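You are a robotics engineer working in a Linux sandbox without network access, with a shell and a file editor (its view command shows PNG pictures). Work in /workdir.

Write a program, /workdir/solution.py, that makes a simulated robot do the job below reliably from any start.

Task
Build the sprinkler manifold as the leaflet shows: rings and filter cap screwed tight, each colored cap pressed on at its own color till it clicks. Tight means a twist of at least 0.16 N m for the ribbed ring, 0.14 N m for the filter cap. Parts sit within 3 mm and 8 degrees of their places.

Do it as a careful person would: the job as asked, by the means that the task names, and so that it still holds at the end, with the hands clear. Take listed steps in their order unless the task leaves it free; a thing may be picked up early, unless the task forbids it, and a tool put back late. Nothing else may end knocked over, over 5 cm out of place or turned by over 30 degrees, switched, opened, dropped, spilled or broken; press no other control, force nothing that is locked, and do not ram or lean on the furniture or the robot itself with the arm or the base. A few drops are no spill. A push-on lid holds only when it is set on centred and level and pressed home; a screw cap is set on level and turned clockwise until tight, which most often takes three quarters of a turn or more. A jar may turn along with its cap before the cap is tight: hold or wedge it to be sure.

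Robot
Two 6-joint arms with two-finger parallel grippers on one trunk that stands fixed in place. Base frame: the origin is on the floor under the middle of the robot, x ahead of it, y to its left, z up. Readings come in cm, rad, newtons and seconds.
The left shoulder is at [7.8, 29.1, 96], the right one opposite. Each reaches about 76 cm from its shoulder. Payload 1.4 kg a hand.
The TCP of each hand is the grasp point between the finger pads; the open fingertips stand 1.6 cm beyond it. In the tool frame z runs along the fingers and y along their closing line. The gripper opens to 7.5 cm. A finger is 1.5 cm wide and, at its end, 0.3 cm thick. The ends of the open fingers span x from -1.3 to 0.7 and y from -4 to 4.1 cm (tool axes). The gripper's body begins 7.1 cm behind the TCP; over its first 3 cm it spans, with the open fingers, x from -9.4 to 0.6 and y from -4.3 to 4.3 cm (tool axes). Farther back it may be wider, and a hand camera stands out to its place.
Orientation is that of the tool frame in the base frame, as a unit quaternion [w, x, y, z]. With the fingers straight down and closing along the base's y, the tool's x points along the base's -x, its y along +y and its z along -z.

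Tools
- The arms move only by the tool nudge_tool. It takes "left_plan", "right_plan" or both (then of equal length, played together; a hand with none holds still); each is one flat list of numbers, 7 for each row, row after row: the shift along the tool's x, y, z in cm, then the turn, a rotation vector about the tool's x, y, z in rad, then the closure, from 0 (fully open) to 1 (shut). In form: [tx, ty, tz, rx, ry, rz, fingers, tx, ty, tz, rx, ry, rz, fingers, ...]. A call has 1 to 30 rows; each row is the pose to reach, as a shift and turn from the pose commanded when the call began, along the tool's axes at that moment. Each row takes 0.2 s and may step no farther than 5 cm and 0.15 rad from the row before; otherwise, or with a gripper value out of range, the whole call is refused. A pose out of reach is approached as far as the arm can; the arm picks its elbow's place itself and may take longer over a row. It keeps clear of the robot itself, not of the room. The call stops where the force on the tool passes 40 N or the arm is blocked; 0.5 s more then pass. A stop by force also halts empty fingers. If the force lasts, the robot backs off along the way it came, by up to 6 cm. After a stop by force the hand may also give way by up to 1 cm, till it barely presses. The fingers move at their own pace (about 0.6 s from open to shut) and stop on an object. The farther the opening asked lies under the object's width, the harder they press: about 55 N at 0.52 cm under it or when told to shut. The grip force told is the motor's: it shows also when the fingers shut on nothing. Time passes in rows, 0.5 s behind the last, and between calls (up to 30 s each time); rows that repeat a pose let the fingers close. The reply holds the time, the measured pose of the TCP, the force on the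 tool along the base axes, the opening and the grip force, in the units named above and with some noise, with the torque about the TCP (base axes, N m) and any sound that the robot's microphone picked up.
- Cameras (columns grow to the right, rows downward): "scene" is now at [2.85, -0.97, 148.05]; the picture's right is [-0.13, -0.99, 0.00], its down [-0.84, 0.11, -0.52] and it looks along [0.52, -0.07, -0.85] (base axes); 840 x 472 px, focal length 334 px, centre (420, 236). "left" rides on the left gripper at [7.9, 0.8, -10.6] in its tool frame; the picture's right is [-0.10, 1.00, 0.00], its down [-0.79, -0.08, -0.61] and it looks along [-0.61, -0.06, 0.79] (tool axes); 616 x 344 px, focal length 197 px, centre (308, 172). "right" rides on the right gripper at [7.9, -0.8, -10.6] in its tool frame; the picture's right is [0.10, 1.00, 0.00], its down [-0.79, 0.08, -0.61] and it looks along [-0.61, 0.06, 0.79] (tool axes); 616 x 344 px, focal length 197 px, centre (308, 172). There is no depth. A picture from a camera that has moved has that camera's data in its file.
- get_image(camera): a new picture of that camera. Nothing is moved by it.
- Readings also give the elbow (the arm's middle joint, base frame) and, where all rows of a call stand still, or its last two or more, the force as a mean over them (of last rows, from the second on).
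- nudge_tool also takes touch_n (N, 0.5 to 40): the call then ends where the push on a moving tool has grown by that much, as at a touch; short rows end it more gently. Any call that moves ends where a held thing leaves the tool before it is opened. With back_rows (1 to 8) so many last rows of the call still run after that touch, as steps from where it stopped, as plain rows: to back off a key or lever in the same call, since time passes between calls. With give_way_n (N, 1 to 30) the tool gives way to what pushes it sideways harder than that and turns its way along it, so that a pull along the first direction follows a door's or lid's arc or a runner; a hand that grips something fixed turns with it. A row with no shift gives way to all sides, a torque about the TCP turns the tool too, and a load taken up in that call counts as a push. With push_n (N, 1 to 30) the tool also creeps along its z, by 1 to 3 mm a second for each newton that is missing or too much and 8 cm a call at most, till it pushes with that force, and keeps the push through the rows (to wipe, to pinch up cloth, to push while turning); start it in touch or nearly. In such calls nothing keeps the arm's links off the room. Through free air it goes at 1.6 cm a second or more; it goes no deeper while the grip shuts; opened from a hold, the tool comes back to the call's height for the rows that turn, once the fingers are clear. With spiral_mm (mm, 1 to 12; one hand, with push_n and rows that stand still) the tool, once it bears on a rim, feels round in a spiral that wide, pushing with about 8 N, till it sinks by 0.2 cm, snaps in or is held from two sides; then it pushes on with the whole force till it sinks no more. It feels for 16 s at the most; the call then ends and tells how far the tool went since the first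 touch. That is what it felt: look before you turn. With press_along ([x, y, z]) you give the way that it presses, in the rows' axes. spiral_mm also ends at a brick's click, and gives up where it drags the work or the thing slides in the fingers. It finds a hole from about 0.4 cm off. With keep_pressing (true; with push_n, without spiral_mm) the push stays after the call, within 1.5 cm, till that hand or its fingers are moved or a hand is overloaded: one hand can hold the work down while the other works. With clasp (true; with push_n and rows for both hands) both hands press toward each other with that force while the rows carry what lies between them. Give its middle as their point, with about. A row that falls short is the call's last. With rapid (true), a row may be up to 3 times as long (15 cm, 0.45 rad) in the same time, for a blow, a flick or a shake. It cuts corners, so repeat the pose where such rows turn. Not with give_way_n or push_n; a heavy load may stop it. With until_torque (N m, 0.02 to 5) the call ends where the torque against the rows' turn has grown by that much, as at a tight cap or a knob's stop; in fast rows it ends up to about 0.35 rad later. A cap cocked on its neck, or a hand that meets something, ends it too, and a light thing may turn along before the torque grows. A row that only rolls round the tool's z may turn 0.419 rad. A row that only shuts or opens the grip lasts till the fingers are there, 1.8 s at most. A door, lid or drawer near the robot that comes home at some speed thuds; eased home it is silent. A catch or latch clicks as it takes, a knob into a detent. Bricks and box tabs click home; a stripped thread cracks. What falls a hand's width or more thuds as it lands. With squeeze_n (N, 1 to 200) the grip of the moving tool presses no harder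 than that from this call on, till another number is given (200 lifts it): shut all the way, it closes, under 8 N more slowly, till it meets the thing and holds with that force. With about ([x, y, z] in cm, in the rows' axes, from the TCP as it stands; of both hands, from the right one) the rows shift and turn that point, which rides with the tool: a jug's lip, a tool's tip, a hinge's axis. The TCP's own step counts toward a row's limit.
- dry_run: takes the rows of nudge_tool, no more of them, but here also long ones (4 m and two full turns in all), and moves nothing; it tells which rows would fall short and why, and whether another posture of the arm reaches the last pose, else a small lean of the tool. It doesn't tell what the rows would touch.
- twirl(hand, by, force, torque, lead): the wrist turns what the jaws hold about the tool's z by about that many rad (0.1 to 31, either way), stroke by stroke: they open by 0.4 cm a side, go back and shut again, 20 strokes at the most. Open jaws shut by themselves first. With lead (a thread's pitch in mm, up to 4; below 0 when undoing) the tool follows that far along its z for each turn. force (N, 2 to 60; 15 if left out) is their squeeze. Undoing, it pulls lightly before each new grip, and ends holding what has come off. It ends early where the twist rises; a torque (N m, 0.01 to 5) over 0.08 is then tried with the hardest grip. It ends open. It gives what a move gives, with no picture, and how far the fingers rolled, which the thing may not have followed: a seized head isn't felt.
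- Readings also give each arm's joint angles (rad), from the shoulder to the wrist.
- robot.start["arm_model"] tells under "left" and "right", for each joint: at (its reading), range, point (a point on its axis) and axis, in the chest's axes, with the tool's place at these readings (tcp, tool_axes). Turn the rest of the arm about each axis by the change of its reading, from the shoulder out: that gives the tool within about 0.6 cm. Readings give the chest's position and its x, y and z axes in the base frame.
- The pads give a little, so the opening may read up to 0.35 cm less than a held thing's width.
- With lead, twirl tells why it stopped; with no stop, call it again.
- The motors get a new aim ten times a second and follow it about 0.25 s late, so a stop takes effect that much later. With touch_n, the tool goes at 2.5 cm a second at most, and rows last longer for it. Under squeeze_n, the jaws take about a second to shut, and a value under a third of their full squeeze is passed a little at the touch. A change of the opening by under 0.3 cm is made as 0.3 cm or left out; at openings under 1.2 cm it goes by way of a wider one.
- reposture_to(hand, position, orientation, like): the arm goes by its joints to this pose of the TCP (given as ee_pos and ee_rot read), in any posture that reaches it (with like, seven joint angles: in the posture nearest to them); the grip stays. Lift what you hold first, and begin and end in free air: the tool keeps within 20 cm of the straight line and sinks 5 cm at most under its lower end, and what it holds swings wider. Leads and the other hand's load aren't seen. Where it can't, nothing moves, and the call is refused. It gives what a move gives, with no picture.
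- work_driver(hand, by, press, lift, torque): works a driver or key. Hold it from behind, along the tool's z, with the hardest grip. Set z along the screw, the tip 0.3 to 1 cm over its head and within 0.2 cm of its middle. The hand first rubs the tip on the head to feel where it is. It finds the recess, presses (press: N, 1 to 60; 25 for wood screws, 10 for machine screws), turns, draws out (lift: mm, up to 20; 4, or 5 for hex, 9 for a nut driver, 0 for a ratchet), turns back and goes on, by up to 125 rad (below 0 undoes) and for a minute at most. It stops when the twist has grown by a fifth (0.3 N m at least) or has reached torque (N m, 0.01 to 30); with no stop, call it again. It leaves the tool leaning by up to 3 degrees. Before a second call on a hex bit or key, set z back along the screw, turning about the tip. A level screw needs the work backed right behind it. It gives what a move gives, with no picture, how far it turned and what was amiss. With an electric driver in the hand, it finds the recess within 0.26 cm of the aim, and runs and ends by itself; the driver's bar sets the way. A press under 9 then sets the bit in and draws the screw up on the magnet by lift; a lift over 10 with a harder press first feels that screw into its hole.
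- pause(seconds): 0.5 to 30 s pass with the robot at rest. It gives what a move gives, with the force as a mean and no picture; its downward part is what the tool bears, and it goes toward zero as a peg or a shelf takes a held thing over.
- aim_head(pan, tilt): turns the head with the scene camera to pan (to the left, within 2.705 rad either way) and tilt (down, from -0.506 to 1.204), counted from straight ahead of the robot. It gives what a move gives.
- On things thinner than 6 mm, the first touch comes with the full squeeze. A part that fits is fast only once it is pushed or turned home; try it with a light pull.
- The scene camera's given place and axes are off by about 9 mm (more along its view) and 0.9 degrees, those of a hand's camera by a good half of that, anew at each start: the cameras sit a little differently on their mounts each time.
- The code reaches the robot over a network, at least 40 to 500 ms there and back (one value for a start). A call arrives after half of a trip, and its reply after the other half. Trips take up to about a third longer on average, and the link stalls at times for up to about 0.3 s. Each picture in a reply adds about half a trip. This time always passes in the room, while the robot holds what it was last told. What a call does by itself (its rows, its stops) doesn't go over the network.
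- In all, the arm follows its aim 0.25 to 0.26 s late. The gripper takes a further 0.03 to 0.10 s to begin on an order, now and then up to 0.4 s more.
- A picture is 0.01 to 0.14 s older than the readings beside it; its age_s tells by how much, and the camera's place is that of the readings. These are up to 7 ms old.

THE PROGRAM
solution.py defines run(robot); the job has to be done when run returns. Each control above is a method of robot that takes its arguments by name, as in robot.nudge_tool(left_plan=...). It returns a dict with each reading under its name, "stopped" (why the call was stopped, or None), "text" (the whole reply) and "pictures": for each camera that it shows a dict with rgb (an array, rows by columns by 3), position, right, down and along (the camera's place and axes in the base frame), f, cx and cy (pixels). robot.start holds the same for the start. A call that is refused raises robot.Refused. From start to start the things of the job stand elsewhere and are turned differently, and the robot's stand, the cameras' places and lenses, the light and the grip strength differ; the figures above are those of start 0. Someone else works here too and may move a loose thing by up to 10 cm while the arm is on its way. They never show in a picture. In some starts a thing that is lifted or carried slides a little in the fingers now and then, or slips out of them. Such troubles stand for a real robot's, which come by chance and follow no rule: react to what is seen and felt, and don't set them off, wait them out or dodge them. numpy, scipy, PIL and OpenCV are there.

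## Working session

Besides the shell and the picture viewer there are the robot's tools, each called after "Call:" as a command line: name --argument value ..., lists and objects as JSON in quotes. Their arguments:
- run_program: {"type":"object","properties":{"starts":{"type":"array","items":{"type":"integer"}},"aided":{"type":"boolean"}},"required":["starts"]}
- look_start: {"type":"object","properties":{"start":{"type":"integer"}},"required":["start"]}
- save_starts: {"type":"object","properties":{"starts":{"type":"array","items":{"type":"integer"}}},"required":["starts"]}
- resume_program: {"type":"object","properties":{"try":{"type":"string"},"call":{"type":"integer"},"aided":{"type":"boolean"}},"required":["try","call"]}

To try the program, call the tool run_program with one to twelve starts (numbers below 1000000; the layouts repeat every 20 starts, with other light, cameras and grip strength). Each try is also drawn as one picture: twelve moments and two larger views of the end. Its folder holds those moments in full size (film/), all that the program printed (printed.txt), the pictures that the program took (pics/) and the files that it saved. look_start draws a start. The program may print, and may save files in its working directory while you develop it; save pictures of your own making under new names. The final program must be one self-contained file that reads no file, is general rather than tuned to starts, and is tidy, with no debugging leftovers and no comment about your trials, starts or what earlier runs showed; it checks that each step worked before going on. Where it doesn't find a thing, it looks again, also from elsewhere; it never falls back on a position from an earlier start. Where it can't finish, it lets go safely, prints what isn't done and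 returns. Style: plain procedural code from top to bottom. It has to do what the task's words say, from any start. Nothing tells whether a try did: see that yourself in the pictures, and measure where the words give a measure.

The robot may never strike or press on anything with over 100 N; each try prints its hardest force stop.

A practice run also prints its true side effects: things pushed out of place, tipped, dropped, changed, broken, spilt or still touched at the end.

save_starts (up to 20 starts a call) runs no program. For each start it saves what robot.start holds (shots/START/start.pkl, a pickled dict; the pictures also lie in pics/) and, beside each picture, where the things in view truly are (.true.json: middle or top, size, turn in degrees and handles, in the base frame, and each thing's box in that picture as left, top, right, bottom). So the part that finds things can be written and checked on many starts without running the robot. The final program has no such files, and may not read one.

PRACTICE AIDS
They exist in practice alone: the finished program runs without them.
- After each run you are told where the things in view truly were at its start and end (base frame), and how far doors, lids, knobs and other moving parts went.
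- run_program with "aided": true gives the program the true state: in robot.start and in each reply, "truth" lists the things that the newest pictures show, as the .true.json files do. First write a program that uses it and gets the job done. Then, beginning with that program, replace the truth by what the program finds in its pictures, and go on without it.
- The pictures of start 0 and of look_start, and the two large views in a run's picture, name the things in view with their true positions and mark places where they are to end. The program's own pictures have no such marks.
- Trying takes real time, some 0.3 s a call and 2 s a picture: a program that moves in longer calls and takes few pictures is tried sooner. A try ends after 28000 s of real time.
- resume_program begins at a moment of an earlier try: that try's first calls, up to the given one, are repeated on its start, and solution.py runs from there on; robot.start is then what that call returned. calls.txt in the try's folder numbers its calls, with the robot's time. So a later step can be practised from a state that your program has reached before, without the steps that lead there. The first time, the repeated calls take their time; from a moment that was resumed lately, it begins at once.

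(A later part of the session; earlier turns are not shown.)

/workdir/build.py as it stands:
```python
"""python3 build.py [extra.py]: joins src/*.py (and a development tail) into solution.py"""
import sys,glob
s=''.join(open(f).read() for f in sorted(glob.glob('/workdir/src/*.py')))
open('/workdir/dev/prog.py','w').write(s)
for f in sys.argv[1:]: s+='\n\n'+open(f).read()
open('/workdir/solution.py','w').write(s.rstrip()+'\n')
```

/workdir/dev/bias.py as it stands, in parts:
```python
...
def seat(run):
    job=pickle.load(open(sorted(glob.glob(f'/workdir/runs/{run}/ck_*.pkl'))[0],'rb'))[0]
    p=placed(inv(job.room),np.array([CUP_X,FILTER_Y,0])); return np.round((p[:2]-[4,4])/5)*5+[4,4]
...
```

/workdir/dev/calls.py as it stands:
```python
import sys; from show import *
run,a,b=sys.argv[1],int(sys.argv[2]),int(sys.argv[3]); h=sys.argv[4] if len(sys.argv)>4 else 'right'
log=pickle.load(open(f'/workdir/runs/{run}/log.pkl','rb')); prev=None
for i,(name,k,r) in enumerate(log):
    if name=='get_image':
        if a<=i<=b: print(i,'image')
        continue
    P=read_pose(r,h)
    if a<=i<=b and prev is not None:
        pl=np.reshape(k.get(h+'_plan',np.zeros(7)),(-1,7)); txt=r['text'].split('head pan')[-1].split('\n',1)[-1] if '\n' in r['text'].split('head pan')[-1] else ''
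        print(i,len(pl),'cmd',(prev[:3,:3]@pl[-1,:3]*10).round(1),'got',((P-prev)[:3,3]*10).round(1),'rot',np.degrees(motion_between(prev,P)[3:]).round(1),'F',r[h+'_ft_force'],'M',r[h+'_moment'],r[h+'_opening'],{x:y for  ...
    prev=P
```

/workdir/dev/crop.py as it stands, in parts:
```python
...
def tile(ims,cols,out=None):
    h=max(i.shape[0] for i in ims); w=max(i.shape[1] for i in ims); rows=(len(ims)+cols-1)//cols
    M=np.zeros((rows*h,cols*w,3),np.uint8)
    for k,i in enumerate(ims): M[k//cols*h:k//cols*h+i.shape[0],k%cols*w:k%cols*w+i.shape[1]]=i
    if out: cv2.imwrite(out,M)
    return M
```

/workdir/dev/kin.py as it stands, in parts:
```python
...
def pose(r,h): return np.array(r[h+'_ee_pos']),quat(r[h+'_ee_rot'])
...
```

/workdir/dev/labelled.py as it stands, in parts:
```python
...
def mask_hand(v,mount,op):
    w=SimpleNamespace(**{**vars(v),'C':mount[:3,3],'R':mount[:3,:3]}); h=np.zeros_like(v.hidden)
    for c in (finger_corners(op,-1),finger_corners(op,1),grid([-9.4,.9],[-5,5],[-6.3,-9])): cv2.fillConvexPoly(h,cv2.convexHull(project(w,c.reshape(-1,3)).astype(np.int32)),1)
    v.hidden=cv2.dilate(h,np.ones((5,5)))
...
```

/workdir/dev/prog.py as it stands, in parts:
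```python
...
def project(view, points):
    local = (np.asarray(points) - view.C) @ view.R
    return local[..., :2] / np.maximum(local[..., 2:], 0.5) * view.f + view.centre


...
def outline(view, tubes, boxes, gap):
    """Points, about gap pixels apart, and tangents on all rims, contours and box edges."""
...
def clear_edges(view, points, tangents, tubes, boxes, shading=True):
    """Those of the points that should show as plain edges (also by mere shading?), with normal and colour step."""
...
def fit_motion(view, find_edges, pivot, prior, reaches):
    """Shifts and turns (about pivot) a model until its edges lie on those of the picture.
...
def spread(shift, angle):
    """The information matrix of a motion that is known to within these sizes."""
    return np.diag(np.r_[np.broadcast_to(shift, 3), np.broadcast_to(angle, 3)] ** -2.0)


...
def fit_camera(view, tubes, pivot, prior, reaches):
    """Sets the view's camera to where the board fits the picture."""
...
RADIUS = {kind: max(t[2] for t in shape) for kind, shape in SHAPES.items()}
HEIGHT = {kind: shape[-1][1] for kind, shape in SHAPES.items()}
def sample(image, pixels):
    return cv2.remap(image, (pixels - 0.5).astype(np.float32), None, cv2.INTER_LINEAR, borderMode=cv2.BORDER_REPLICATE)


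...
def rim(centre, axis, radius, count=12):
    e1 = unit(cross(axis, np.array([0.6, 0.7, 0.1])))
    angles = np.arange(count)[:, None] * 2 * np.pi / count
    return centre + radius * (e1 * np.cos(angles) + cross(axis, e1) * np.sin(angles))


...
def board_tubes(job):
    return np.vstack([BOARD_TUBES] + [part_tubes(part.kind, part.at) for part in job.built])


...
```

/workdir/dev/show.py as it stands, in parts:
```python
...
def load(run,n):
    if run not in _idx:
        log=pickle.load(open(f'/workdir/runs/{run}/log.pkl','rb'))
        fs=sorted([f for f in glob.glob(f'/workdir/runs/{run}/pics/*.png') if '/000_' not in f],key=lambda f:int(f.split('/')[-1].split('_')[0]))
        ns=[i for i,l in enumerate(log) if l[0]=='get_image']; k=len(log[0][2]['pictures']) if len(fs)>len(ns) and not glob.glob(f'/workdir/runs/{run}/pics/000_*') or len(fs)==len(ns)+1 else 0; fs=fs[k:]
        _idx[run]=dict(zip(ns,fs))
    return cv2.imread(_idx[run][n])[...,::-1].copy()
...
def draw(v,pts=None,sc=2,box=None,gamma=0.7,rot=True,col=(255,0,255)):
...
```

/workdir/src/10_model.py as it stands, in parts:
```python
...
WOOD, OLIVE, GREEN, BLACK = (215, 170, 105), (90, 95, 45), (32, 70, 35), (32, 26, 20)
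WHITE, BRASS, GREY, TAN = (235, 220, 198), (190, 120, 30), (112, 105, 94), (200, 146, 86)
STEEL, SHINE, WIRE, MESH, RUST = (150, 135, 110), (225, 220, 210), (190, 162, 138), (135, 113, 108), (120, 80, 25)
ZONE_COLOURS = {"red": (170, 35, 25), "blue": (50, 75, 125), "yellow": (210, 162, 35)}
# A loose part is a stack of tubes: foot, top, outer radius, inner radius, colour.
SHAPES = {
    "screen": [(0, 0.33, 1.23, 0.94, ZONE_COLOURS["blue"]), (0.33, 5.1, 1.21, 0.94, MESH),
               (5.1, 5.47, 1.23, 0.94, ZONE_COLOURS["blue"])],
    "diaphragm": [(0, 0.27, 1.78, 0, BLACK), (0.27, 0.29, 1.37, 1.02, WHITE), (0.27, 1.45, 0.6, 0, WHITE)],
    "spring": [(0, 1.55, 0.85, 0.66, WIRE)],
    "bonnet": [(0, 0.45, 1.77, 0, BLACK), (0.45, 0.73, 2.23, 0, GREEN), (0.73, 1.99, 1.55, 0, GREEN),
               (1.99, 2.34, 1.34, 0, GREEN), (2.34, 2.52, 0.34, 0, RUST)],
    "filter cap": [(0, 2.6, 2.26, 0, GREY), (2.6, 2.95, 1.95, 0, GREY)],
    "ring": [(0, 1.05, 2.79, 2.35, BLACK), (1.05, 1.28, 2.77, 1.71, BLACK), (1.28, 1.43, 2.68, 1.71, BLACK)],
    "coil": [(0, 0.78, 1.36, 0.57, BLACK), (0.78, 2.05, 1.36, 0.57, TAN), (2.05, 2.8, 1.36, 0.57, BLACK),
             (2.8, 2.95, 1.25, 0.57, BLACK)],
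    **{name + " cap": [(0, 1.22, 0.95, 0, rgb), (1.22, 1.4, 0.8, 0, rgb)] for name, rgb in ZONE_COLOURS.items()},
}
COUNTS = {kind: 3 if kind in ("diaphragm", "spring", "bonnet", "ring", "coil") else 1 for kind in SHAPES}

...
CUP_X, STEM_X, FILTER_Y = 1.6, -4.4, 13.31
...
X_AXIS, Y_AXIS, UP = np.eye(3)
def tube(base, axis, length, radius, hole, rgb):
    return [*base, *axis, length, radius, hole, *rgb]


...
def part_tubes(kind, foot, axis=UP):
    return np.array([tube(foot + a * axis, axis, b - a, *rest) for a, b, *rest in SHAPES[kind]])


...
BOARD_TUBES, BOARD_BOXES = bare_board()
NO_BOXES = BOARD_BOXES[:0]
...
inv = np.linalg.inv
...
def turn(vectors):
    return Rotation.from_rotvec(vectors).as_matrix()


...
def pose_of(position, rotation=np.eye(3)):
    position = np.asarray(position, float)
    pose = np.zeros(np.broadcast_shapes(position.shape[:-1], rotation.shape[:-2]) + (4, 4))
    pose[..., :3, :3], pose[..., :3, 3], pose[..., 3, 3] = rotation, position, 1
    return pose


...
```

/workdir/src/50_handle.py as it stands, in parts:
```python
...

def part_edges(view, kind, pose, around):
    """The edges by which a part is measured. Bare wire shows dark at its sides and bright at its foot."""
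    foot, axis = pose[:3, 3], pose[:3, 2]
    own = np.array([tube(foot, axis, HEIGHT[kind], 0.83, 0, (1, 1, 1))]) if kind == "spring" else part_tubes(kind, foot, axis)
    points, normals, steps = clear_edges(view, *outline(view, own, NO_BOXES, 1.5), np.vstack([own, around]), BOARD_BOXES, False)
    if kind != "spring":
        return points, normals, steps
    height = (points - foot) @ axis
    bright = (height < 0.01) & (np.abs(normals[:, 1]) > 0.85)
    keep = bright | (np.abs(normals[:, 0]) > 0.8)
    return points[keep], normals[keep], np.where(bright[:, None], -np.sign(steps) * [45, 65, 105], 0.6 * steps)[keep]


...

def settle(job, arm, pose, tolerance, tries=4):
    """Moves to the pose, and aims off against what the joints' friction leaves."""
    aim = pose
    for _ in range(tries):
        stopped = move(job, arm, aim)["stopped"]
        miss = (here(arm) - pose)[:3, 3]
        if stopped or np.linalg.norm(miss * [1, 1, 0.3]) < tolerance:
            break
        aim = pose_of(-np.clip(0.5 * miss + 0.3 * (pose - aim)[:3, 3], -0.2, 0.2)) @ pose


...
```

View /workdir/pics/m1.png

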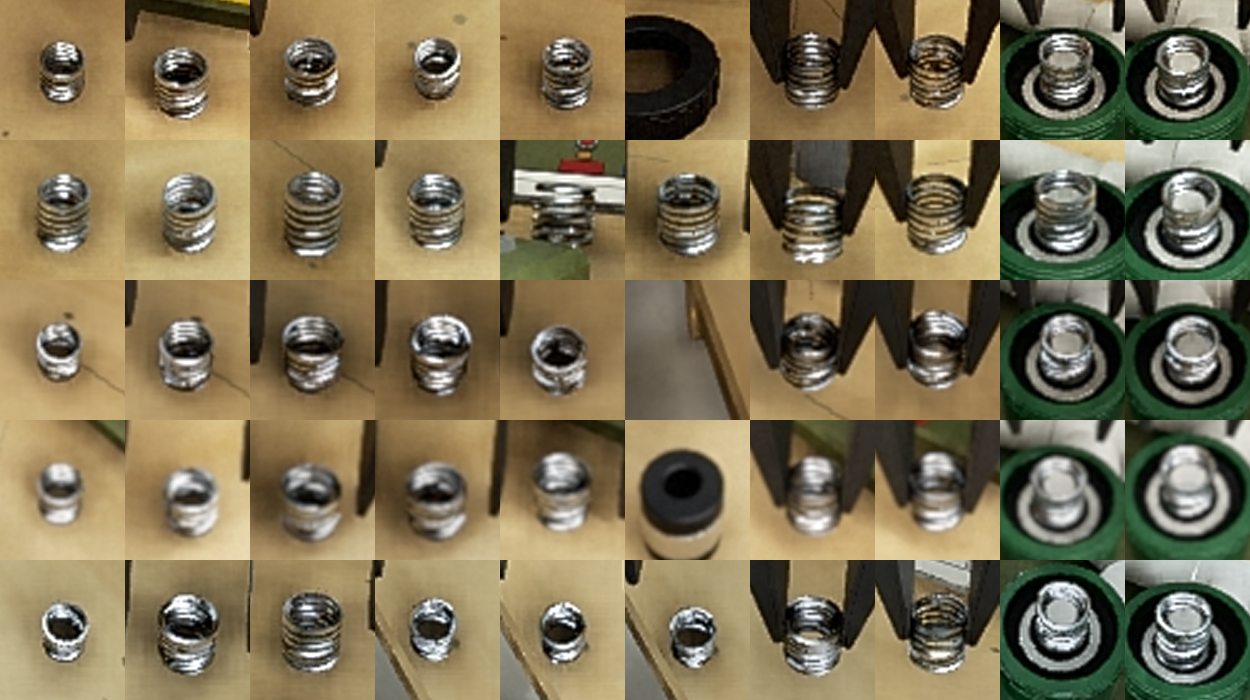

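```bash
cd /workdir; python3 - <<'E'
def sub(p,*pairs):
    s=open(p).read()
    for a,b in pairs:
        assert s.count(a)>=1,(p,a,s.count(a))
        s=s.replace(a,b)
    open(p,'w').write(s)
s=open('src/10_model.py').read(); a,b=s.index('SHAPES = {'),s.index('COUNTS =')
s=s[:a]+'''SHAPES = {
    "screen": [(0, 0.38, 1.22, 0.94, ZONE_COLOURS["blue"]), (0.38, 5.1, 1.2, 0.94, MESH),
               (5.1, 5.48, 1.21, 0.94, ZONE_COLOURS["blue"])],
    "diaphragm": [(0.11, 0.4, 1.72, 0, BLACK), (0.4, 0.42, 1.33, 1.0, WHITE), (0.4, 1.52, 0.59, 0, WHITE)],
    "spring": [(0, 1.6, 0.85, 0.66, WIRE)],
    "bonnet": [(0.05, 0.52, 1.75, 0, BLACK), (0.52, 0.8, 2.22, 0, GREEN), (0.8, 2.05, 1.55, 0, GREEN),
               (2.05, 2.41, 1.33, 0, GREEN), (2.41, 2.6, 0.34, 0, RUST)],
    "filter cap": [(0, 2.65, 2.22, 0, GREY), (2.65, 2.94, 1.96, 0, GREY)],
    "ring": [(0, 1.04, 2.76, 2.37, BLACK), (1.04, 1.25, 2.76, 1.7, BLACK), (1.25, 1.41, 2.66, 1.7, BLACK)],
    "coil": [(0.02, 0.82, 1.34, 0.57, BLACK), (0.82, 2.04, 1.34, 0.57, TAN), (2.04, 2.81, 1.34, 0.57, BLACK),
             (2.81, 2.94, 1.24, 0.57, BLACK)],
    **{name + " cap": [(0, 1.22, 0.96, 0, rgb), (1.22, 1.36, 0.83, 0, rgb)] for name, rgb in ZONE_COLOURS.items()},
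}
'''+s[b:]; open('src/10_model.py','w').write(s)
s=open('src/50_handle.py').read(); a,b=s.index('def part_edges'),s.index('def settle')
s=s[:a]+'''def silhouettes(view, around):
    """The picture with all that differs from the wood around this point made black."""
    wood = np.median(sample(view.rgb, project(view, rim(around, UP, 1.8, 40))[None])[0], axis=0)
    shade = np.clip(view.rgb @ wood / (wood @ wood), 0.65, 1.15)
    odd = np.minimum(np.linalg.norm(view.rgb - shade[..., None] * wood, axis=-1) / np.linalg.norm(0.16 * wood), 1)
    odd = cv2.GaussianBlur(cv2.morphologyEx(odd.astype(np.float32), cv2.MORPH_CLOSE, np.ones((3, 3))), (0, 0), 0.7)
    return SimpleNamespace(**{**vars(view), "rgb": (1 - odd[..., None]) * np.float32(WOOD)})


def part_edges(view, kind, pose, around):
    """The edges by which a part is measured: those between its colours, and of a spring the outline."""
    foot, axis = pose[:3, 3], pose[:3, 2]
    own = np.array([tube(foot, axis, HEIGHT[kind], RADIUS[kind], 0, (1, 1, 1))]) if kind == "spring" else part_tubes(kind, foot, axis)
    points, normals, steps = clear_edges(view, *outline(view, own, NO_BOXES, 1.5), np.vstack([own, around]), BOARD_BOXES, False)
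    keep = np.linalg.norm(steps, axis=1) > (280 if kind == "spring" else 0)
    return points[keep], normals[keep], steps[keep]


def fit_part(job, view, kind, pose, prior, reaches):
    """Fits a part, expected with its foot and axis at pose, to the picture."""
    around, pivot = board_tubes(job), pose[:3, 3] + pose[:3, 2] * HEIGHT[kind] / 2
    view = silhouettes(view, pose[:3, 3]) if kind == "spring" else view

    def shifted(motion):
        return pose_of(pivot + motion[:3], turn(motion[3:])) @ pose_of(-pivot) @ pose

    fit = fit_motion(view, lambda motion: part_edges(view, kind, shifted(motion), around), pivot, prior, reaches)
    fit.pose = shifted(fit.motion)
    return fit


'''+s[b:]; open('src/50_handle.py','w').write(s)
E
python3 build.py; cd dev; python3 shapes2.py 021_start{0,2,3,6,9,14} 019_start1 | grep -v "^   "; cat > tab.py <<'E'
from shapes2 import *
import collections
R=collections.defaultdict(list); ims=[]
for run in sys.argv[1:]:
    S=seat(run); dz=.11 if int(run[:3])<23 else 0
    N=pickle.load(open(f'../runs/{run}/notes.pkl','rb'))
    for r in N:
        if r['tag']!='table' or 'truth' not in r or r['fit'].count<5: continue
        T=np.r_[np.array(r['truth']['centre'][:2])-S+[CUP_X,FILTER_Y],0]; k=r['kind']
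        if np.linalg.norm(T-r['fit'].pose[:3,3])>1.5: continue
        cam=r['cam'].copy(); cam[2,3]+=dz; v=vw(load(run,r['n']),cam,r['f']); mask_hand(v,r['mount'],r['opening'])
        job=SimpleNamespace(built=[SimpleNamespace(kind=a,at=b+dz*UP) for a,b in r['built']]); P=r['fit'].pose.copy(); P[2,3]=0
        pr=spread((.5,.5,.5 if k!='spring' else .01),.002)
        f0=fit_part(job,v,k,P,pr,(4,3,2,2)); d0=np.linalg.norm(f0.pose[:3,3]-v.C); rel=inv(pose_of(v.C,v.R))@f0.pose; C0=v.C
        w=SimpleNamespace(**vars(v)); c=fit_camera(w,board_tubes(job),r['tool'][:3,3],spread(.4,.015),(5,3,2)); ok=c.count>=80 and c.share>=.45
        p1=(pose_of(w.C,w.R)@rel)[:3,3]
        if k=='spring':
            p1=w.C+(p1-w.C)*w.C[2]/(w.C-p1)[2]
            if len(ims)<50 and r['n']%2: u=project(v,P[:3,3]+UP*.8).round().astype(int); ims.append(draw(silhouettes(v,P[:3,3]) if len(ims)%2 else v,[(part_edges(v,k,f0.pose,BOARD_TUBES)[0][::2],(255,0,255))],2.5,(u[0]-25,u[1]-28,u[0]+25,u[1]+28),gamma=.9))
        R[k.split()[-1]].append(np.r_[f0.pose[:3,3]-T,p1-T,ok,c.count,f0.share])
for k,a in R.items():
    a=np.array(a); g=a[:,6]>0; h=g&(a[:,7]>250)
    print(k,len(a),g.sum(),h.sum(),'share',a[:,8].mean().round(2),np.sort(a[:,8])[:3],'plain',a[:,:3].mean(0),a[:,:3].std(0),*(['board',a[g,3:6].mean(0),a[g,3:6].std(0),a[h,3:6].std(0)] if h.sum() else []))
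tile(ims,10,'/workdir/pics/m1.png')
E
python3 tab.py 021_start{0,2,3,6,9,14}
```

```text
bonnet 9 share 0.85 held3 [ 0.03 -0.02  0.  ]±[0.07 0.02 0.05] seen3 [ 0.06 -0.02 -0.02]±[0.06 0.02 0.03] placed3 [ 0.   -0.    0.05]±[0.04 0.02 0.02] 
cap 11 share 0.8 held3 [-0.07 -0.01 -0.03]±[0.07 0.01 0.04] seen5 [-0.13 -0.01 -0.02]±[0.04 0.03 0.04] placed3 [-0.09  0.   -0.03]±[0.13 0.01 0.02] 
coil 9 share 0.93 held3 [-0.01 -0.04 -0.01]±[0.04 0.01 0.02] seen3 [ 0.04 -0.03 -0.  ]±[0.06 0.03 0.03] placed3 [-0.01  0.01  0.02]±[0.06 0.02 0.01] 
diaphragm 158 share 0.87 held26 [ 0.2  -0.01 -0.01]±[0.08 0.03 0.03] seen116 [ 0.18 -0.01  0.  ]±[0.12 0.04 0.03] placed16 [-0.32 -0.    0.02]±[0.09 0.05 0.05] 
filter cap 3 share 0.83 held1 [ 0.13 -0.02 -0.  ]±[0. 0. 0.] placed1 [-0.05 -0.02 -0.01]±[0. 0. 0.] 
ring 10 share 0.78 held2 [ 0.07  0.   -0.04]±[0.02 0.04 0.04] placed4 [-0.04 -0.03 -0.04]±[0.07 0.03 0.1 ] 
screen 36 share 0.82 held8 [ 0.03 -0.01 -0.01]±[0.06 0.04 0.03] seen22 [0. 0. 0.]±[0.09 0.03 0.03] placed6 [ 0.08 -0.05  0.03]±[0.12 0.02 0.04] 
spring 0 share 0.02 
screen 26 13 0 share 0.85 [0.3  0.7  0.77] plain [-0.07  0.12  0.06] [0.28 0.32 0.17]
diaphragm 124 59 15 share 0.97 [0.44 0.63 0.76] plain [-0.28  0.06  0.4 ] [0.23 0.21 0.21] board [-0.26 -0.07  0.38] [0.13 0.16 0.21] [0.13 0.15 0.15]
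spring 106 71 33 share 0.69 [0.02 0.24 0.26] plain [ 0.03  0.12 -0.  ] [0.16 0.23 0.  ] board [-0.04  0.01  0.  ] [0.1 0.1 0. ] [0.11 0.06 0.  ]
bonnet 17 7 3 share 0.92 [0.81 0.82 0.84] plain [0.08 0.31 0.01] [0.17 0.23 0.11] board [-0.09  0.02  0.08] [0.05 0.06 0.09] [0.04 0.02 0.04]
ring 7 7 1 share 0.71 [0.63 0.63 0.69] plain [-0.19 -0.09  0.13] [0.08 0.08 0.03] board [-0.23 -0.08  0.17] [0.09 0.05 0.07] [0. 0. 0.]
coil 13 2 0 share 0.89 [0.8  0.82 0.82] plain [ 0.   -0.07  0.01] [0.07 0.07 0.08]
cap 10 9 5 share 0.86 [0.49 0.6  0.8 ] plain [-0.01  0.05 -0.05] [0.2  0.1  0.32] board [ 0.03  0.03 -0.02] [0.21 0.1  0.36] [0.25 0.06 0.42]
```

View /workdir/pics/m1.png

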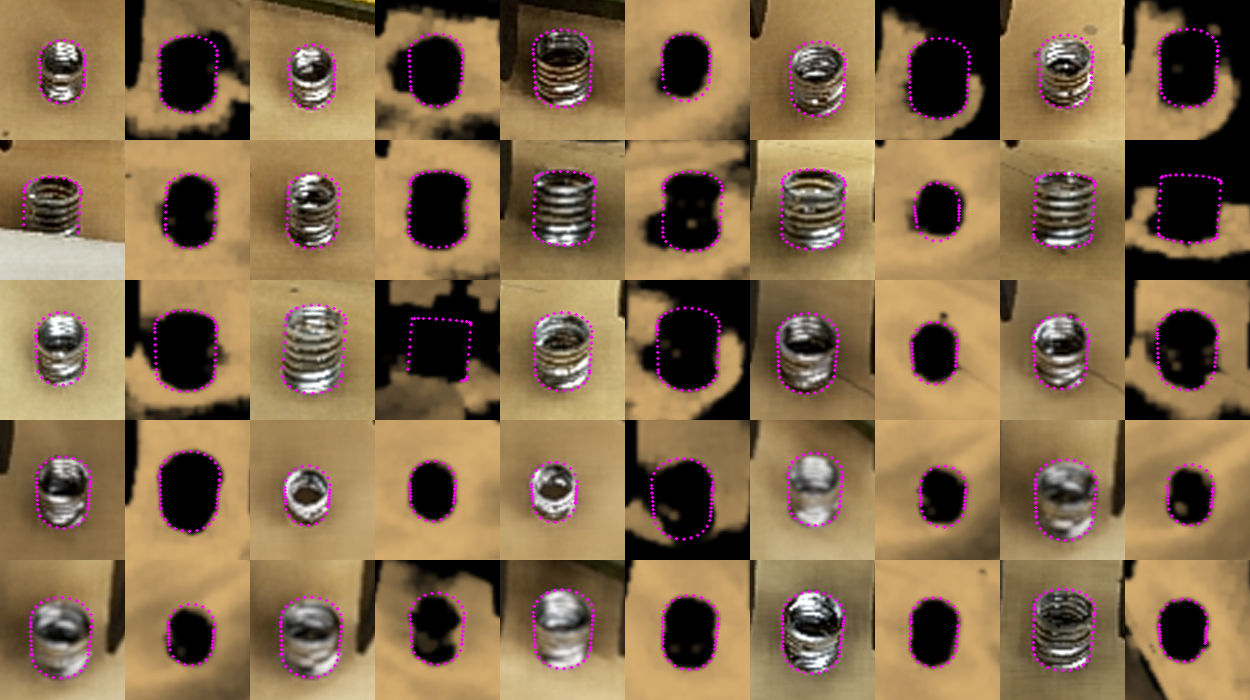

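```bash
cd /workdir; grep -v stock runs/021_start3/notes.txt | sed -n '/checkpoint 3/,/^2[3-9][0-9] take/p' | cut -c1-130 | head -48; cd dev; python3 calls.py 021_start14 381 384 right 200; python3 - <<'E'
import pickle
log=pickle.load(open('/workdir/runs/021_start14/log.pkl','rb'))
print(log[383][2]['text'][:900])
E
grep -h "raking\|rake" ../runs/021_start2/notes.txt
```

```text
144 == checkpoint 3 t 181.7
144 plan rake 1.8836539243783457 left [26.96 28.17  0.  ] [-2.86  0.91  0.  ]
157 learned left 6 [ 0.5  0.8  0.1 -3.7 -1.1 -1.2] [73, 74, 69, 60, 67, 77]
159 rake [26.11 28.35  0.  ] [24.03 29.22  6.41]
161 rake [26.2  28.14  0.  ] [25.99 28.44  4.06]
172 raking [26.55 28.07  1.88] [ 4.2  -0.76 -0.35]
173 !! short None ''
173 raking [26.11 28.15  3.23] [-0.53  0.18  5.19]
174 !! short None ''
174 raking [24.65 28.63  2.01] [ 4.97 -1.4  -0.93]
178 !! short None ''
179 plan rake 1.8671625112411454 left [24.92 28.64  0.  ] [-3.81  1.22  0.  ]
181 rake [24.02 28.91  0.  ] [21.56 29.15  6.06]
184 rake [23.56 28.71  0.  ] [23.72 28.6   3.74]
193 raking [23.35 28.41  1.89] [-6.14  1.59  4.4 ]
194 raking [22.4  28.6   1.91] [ 4.81 -1.4  -1.95]
195 raking [21.11 29.09  1.02] [ 5.14 -1.28 -3.34]
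196 raking [20.19 29.35  0.84] [ 3.74 -1.18 -2.67]
201 plan rake 1.8845351164236477 left [24.41 28.9   0.  ] [-2.86  0.91  0.  ]
203 rake [23.49 29.07  0.  ] [21.04 29.31  6.19]
206 rake [23.49 29.07  0.  ] [23.19 28.79  3.78]
216 raking [23.36 28.69  1.81] [-3.61  1.13  4.08]
217 raking [22.53 28.99  1.99] [ 4.58 -0.94 -1.44]
218 raking [21.61 29.28  1.95] [ 3.83 -0.98 -0.36]
223 stage diaphragm [-6.5 24.5  0. ] 1.9849150354073135
223 take diaphragm left [22.1  29.61  0.  ] 0.9
225 table diaphragm [22.06 30.38 -0.09] d [ 0.45 -0.26 -0.09] [ 0. -0.  0.] 313 0.97 T [69.7, 10.4] 0.0 0
230 table diaphragm [22.01 30.42 -0.14] d [-0.06  0.04 -0.14] [ 0. -0. -0.] 270 0.92 T [69.7, 10.4] 0.0 0
235 table diaphragm [21.97 30.34 -0.17] d [-0.03 -0.08 -0.17] [ 0. -0. -0.] 124 0.76 T [69.7, 10.4] 0.0 0
240 table diaphragm [21.98 30.37 -0.16] d [ 0.01  0.03 -0.16] [ 0. -0.  0.] 122 0.74 T [69.7, 10.4] 0.0 0
248 held diaphragm [21.28 29.47  1.53] d [-0.06 -0.07 -0.12] [-1.2 -1.3  0. ] 87 0.71 T [69.1, 9.9] 1.6 1
250 held diaphragm [-6.85 24.11  1.53] d [0.   0.02 0.03] [-1.2 -1.  -0. ] 92 0.7 T [41.1, 4.6] 1.4 2
253 down [-6.82 24.14  0.08] F [-4.  2.  7.] tilt 0.84
256 take diaphragm right [-6.82 24.14  0.  ] 0.15
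381 8 cmd [-43.2 115.3 -98.6] got [-41.7 110.9 -56.9] rot [-3.6  4.2 23.2] F [-1.1, -1.6, 0.2] M [0.0, -0.02, 0.0] 3.36  
382 image
383 11 cmd [ -1.6   4.8 -84.6] got [ -0.2   3.2 -55.9] rot [ 0.1 -0.1  0.3] F [0.4, -0.5, 1.9] M [0.01, 0.01, 0.0] 3.36  
384 6 cmd [ -2.    2.  -30.7] got [0. 0. 0.] rot [0. 0. 0.] F [0.1, -0.1, 0.9] M [0.01, 0.01, 0.02] 3.36  
t: 581.2
left_ee_pos: [16.05, 47.94, 99.89]
left_ee_rot: [0.0, -0.48, 0.877, 0.0]
left_ft_force: [0.0, 1.8, 0.4]
left_moment: [0.01, -0.01, 0.0]
left_opening: 3.44
left_finger_force: 0.1
left_joint angles: [-1.049, -0.084, 0.0, 1.831, 1.395, 1.571, -0.051]
left_elbow: [5.92, 29.82, 122.33]
right_ee_pos: [19.75, -4.34, 81.85]
right_ee_rot: [0.046, -0.423, 0.904, 0.038]
right_ft_force: [0.4, -0.5, 1.9]
right_moment: [0.01, 0.01, 0.0]
right_opening: 3.36
right_finger_force: 0.1
right_joint angles: [1.047, 0.316, 0.0, 2.126, 0.581, 1.562, 0.175]
right_elbow: [11.1, -21.09, 121.1]
right hand out of reach, approached as far as the arm can: row 7 (row 7: the arm would meet the robot's body; short by 0.8 cm and 0.0 rad)
right joints allow a turn about the tool's z of: [1.571, 0.0]
chest position: [-0.02, 0.0, 96.01]
chest axes: [[1.0, 0.0, 0.0], [0.0, 1.0, 0.0], [0.0, 0.0, 1.0]]
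head pan, tilt: 
1426 plan rake 1.826800367325757 right [ 18.04 -37.89   0.  ] [-2.92  0.67  0.  ]
1428 rake [ 17.96 -37.68   0.  ] [ 15.3  -37.51   7.65]
1431 rake [ 17.86 -37.49   0.  ] [ 18.31 -37.95   5.08]
1437 raking [ 18.34 -37.61   3.73] [-4.98  0.33  3.01]
1438 raking [ 17.47 -37.46   3.81] [ 6.08 -1.   -1.61]
1439 raking [ 16.57 -37.19   3.82] [ 5.09 -1.17 -1.68]
```

```bash
cd /workdir/dev; python3 calls.py 021_start3 165 176 left 150 | cut -c1-230;  python3 calls.py 021_start3 188 198 left 150| cut -c1-200; python3 - <<'E'
import pickle,collections,re
for s in (0,2,3,6,9,14):
    log=pickle.load(open(f'/workdir/runs/021_start{s}/log.pkl','rb')); o=[]
    for i,l in enumerate(log):
        for ln in l[2].get('text','').splitlines():
            if 'out of reach' in ln: o.append((i,ln.split(': ',1)[1][-95:],l[2][ln.split()[0]+'_ee_pos'],l[2][ln.split()[0]+'_joint angles']))
    print(s,len(o)); [print('  ',*x) for x in o[:3]]
E
```

```text
165 3 cmd [ 0. -0. -2.] got [ 0.2 -0.2 -2.4] rot [-0.  -0.1  0. ] F [3.7, 0.0, -0.4] M [0.0, 0.03, 0.01] 0.0  
166 3 cmd [ 0. -0. -2.] got [-0.4 -0.1 -0.9] rot [-0.1 -0.1  0. ] F [4.8, -0.6, -1.1] M [0.02, 0.05, -0.01] 0.0  
167 3 cmd [ 0. -0. -2.] got [-0.4  0.3 -3. ] rot [ 0.2  0.2 -0. ] F [-1.5, 0.6, 0.5] M [0.0, 0.05, 0.01] 0.0  
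168 3 cmd [ 0. -0. -2.] got [ 0.3 -0.2 -1.6] rot [0. 0. 0.] F [2.6, -0.8, 0.4] M [0.06, 0.06, -0.02] 0.0  
169 3 cmd [ 0. -0. -2.] got [ 0.9 -0.3 -0.5] rot [-0.1 -0.4  0. ] F [4.1, -0.5, -0.1] M [0.03, 0.09, -0.01] 0.0  
170 3 cmd [ 0. -0. -2.] got [ 2.4 -0.8 -0.7] rot [-0.3 -0.9 -0. ] F [5.3, -0.5, -0.5] M [0.04, 0.04, -0.02] 0.0  
171 3 cmd [ 0.1 -0.  -2. ] got [-0.3  0.  -0.9] rot [ 0.   0.1 -0. ] F [4.4, -0.1, 0.8] M [0.05, 0.02, -0.05] 0.0  
172 3 cmd [ 0.1 -0.  -2. ] got [ 2.8 -0.2 -0.5] rot [-0.4 -0.8  0.1] F [6.0, -0.6, -0.1] M [0.08, 0.0, -0.04] 0.0  
173 10 cmd [-9.4  3.1 -1.7] got [-3.9  0.8 13.1] rot [-1.5 -2.3  0.6] F [-8.9, 1.5, 6.1] M [0.0, -0.05, 0.06] 0.0  
174 5 cmd [-9.5  3.1  0.4] got [-15.    4.9 -12.1] rot [ 1.2  2.3 -0.3] F [4.0, -0.8, -1.1] M [-0.06, -0.09, 0.03] 0.0  
175 4 cmd [-9.5  3.1 -1.6] got [-8.8  2.8  0.3] rot [-0.2 -0.3  0. ] F [3.1, -1.0, 0.5] M [0.01, -0.04, -0.01] 0.0  
176 5 cmd [-0.4  0.2 20. ] got [-4.6  1.2 10.8] rot [ 0.8  1.9 -0.1] F [2.8, -0.6, -2.5] M [-0.03, -0.01, 0.03] 0.0  
188 3 cmd [ 0. -0. -2.] got [ 0.  -0.3 -2. ] rot [ 0.1  0.1 -0. ] F [-3.9, 0.7, 0.8] M [0.01, 0.02, -0.04] 0.0  
189 3 cmd [ 0. -0. -2.] got [ 0.   0.4 -2.3] rot [-0.1  0.1  0. ] F [0.8, -0.3, 0.8] M [0.0, 0.04, -0.01] 0.0  
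190 3 cmd [ 0. -0. -2.] got [ 0.   0.2 -1.4] rot [0. 0. 0.] F [-2.6, 0.8, 1.7] M [-0.01, 0.01, -0.05] 0.0  
191 3 cmd [ 0. -0. -2.] got [ 0.1 -0.3 -0.5] rot [-0.1 -0.4  0.1] F [-3.0, 0.2, 1.4] M [0.0, -0.02, 0.02] 0.0  
192 3 cmd [ 0. -0. -2.] got [ 0.7 -0.3 -0.8] rot [-0.1 -0.2 -0.1] F [-1.7, 0.9, 2.9] M [0.04, -0.02, 0.01] 0.0  
193 3 cmd [ 0. -0. -2.] got [ 1.1 -0.2 -0.4] rot [-0.2 -0.4  0. ] F [-4.5, 1.1, 2.3] M [0.01, -0.03, 0.04] 0.0  
194 4 cmd [-9.5  3.2  0. ] got [-9.3  2.   0.1] rot [-0.2 -0.4 -0.2] F [3.6, -2.3, -1.3] M [-0.02, -0.08, -0.02] 0.0  
195 4 cmd [-9.4  3.2 -1.9] got [-13.1   5.   -9. ] rot [0.4 1.6 0.2] F [2.5, -0.8, -1.2] M [0.0, 0.02, 0.01] 0.0  
196 4 cmd [-9.5  3.2 -1.6] got [-9.2  2.6 -1.9] rot [-0.   0.2 -0. ] F [1.3, -0.3, -1.0] M [-0.01, 0.04, -0.04] 0.0  
197 4 cmd [-9.5  3.2 -1.5] got [-9.4  3.8 -2.1] rot [0.  0.1 0.2] F [2.1, -0.6, -1.8] M [0.02, 0.02, 0.05] 0.0  
198 5 cmd [-0.   0.1 20. ] got [ 0.8  0.1 22.1] rot [-0.  -0.4 -0.1] F [2.2, -0.3, -1.4] M [0.01, -0.04, 0.05] 0.0  
0 0
2 0
3 1
   12 row 8 (row 8: the arm would meet the robot's body; short by 2.3 cm and 0.052 rad) [27.09, -26.64, 92.39] [0.162, -0.56, 0.0, 2.491, 0.681, 1.569, -0.031]
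6 1
   71 row 8 (row 8: the arm would meet the robot's body; short by 2.0 cm and 0.052 rad) [26.99, -23.42, 92.98] [0.328, -0.595, 0.0, 2.505, 0.642, 1.613, 0.044]
9 0
14 47
   129 row 8 (row 8: the arm would meet the robot's body; short by 1.7 cm and 0.035 rad) [22.6, -19.71, 95.41] [0.59, -0.705, 0.0, 2.443, 0.829, 1.676, 0.239]
   381 row 5 (row 5: the arm would meet the robot's body; short by 1.2 cm and 0.017 rad) [19.77, -4.66, 87.44] [1.042, 0.197, 0.0, 2.025, 0.803, 1.562, 0.171]
   383 row 7 (row 7: the arm would meet the robot's body; short by 0.8 cm and 0.0 rad) [19.75, -4.34, 81.85] [1.047, 0.316, 0.0, 2.126, 0.581, 1.562, 0.175]
```

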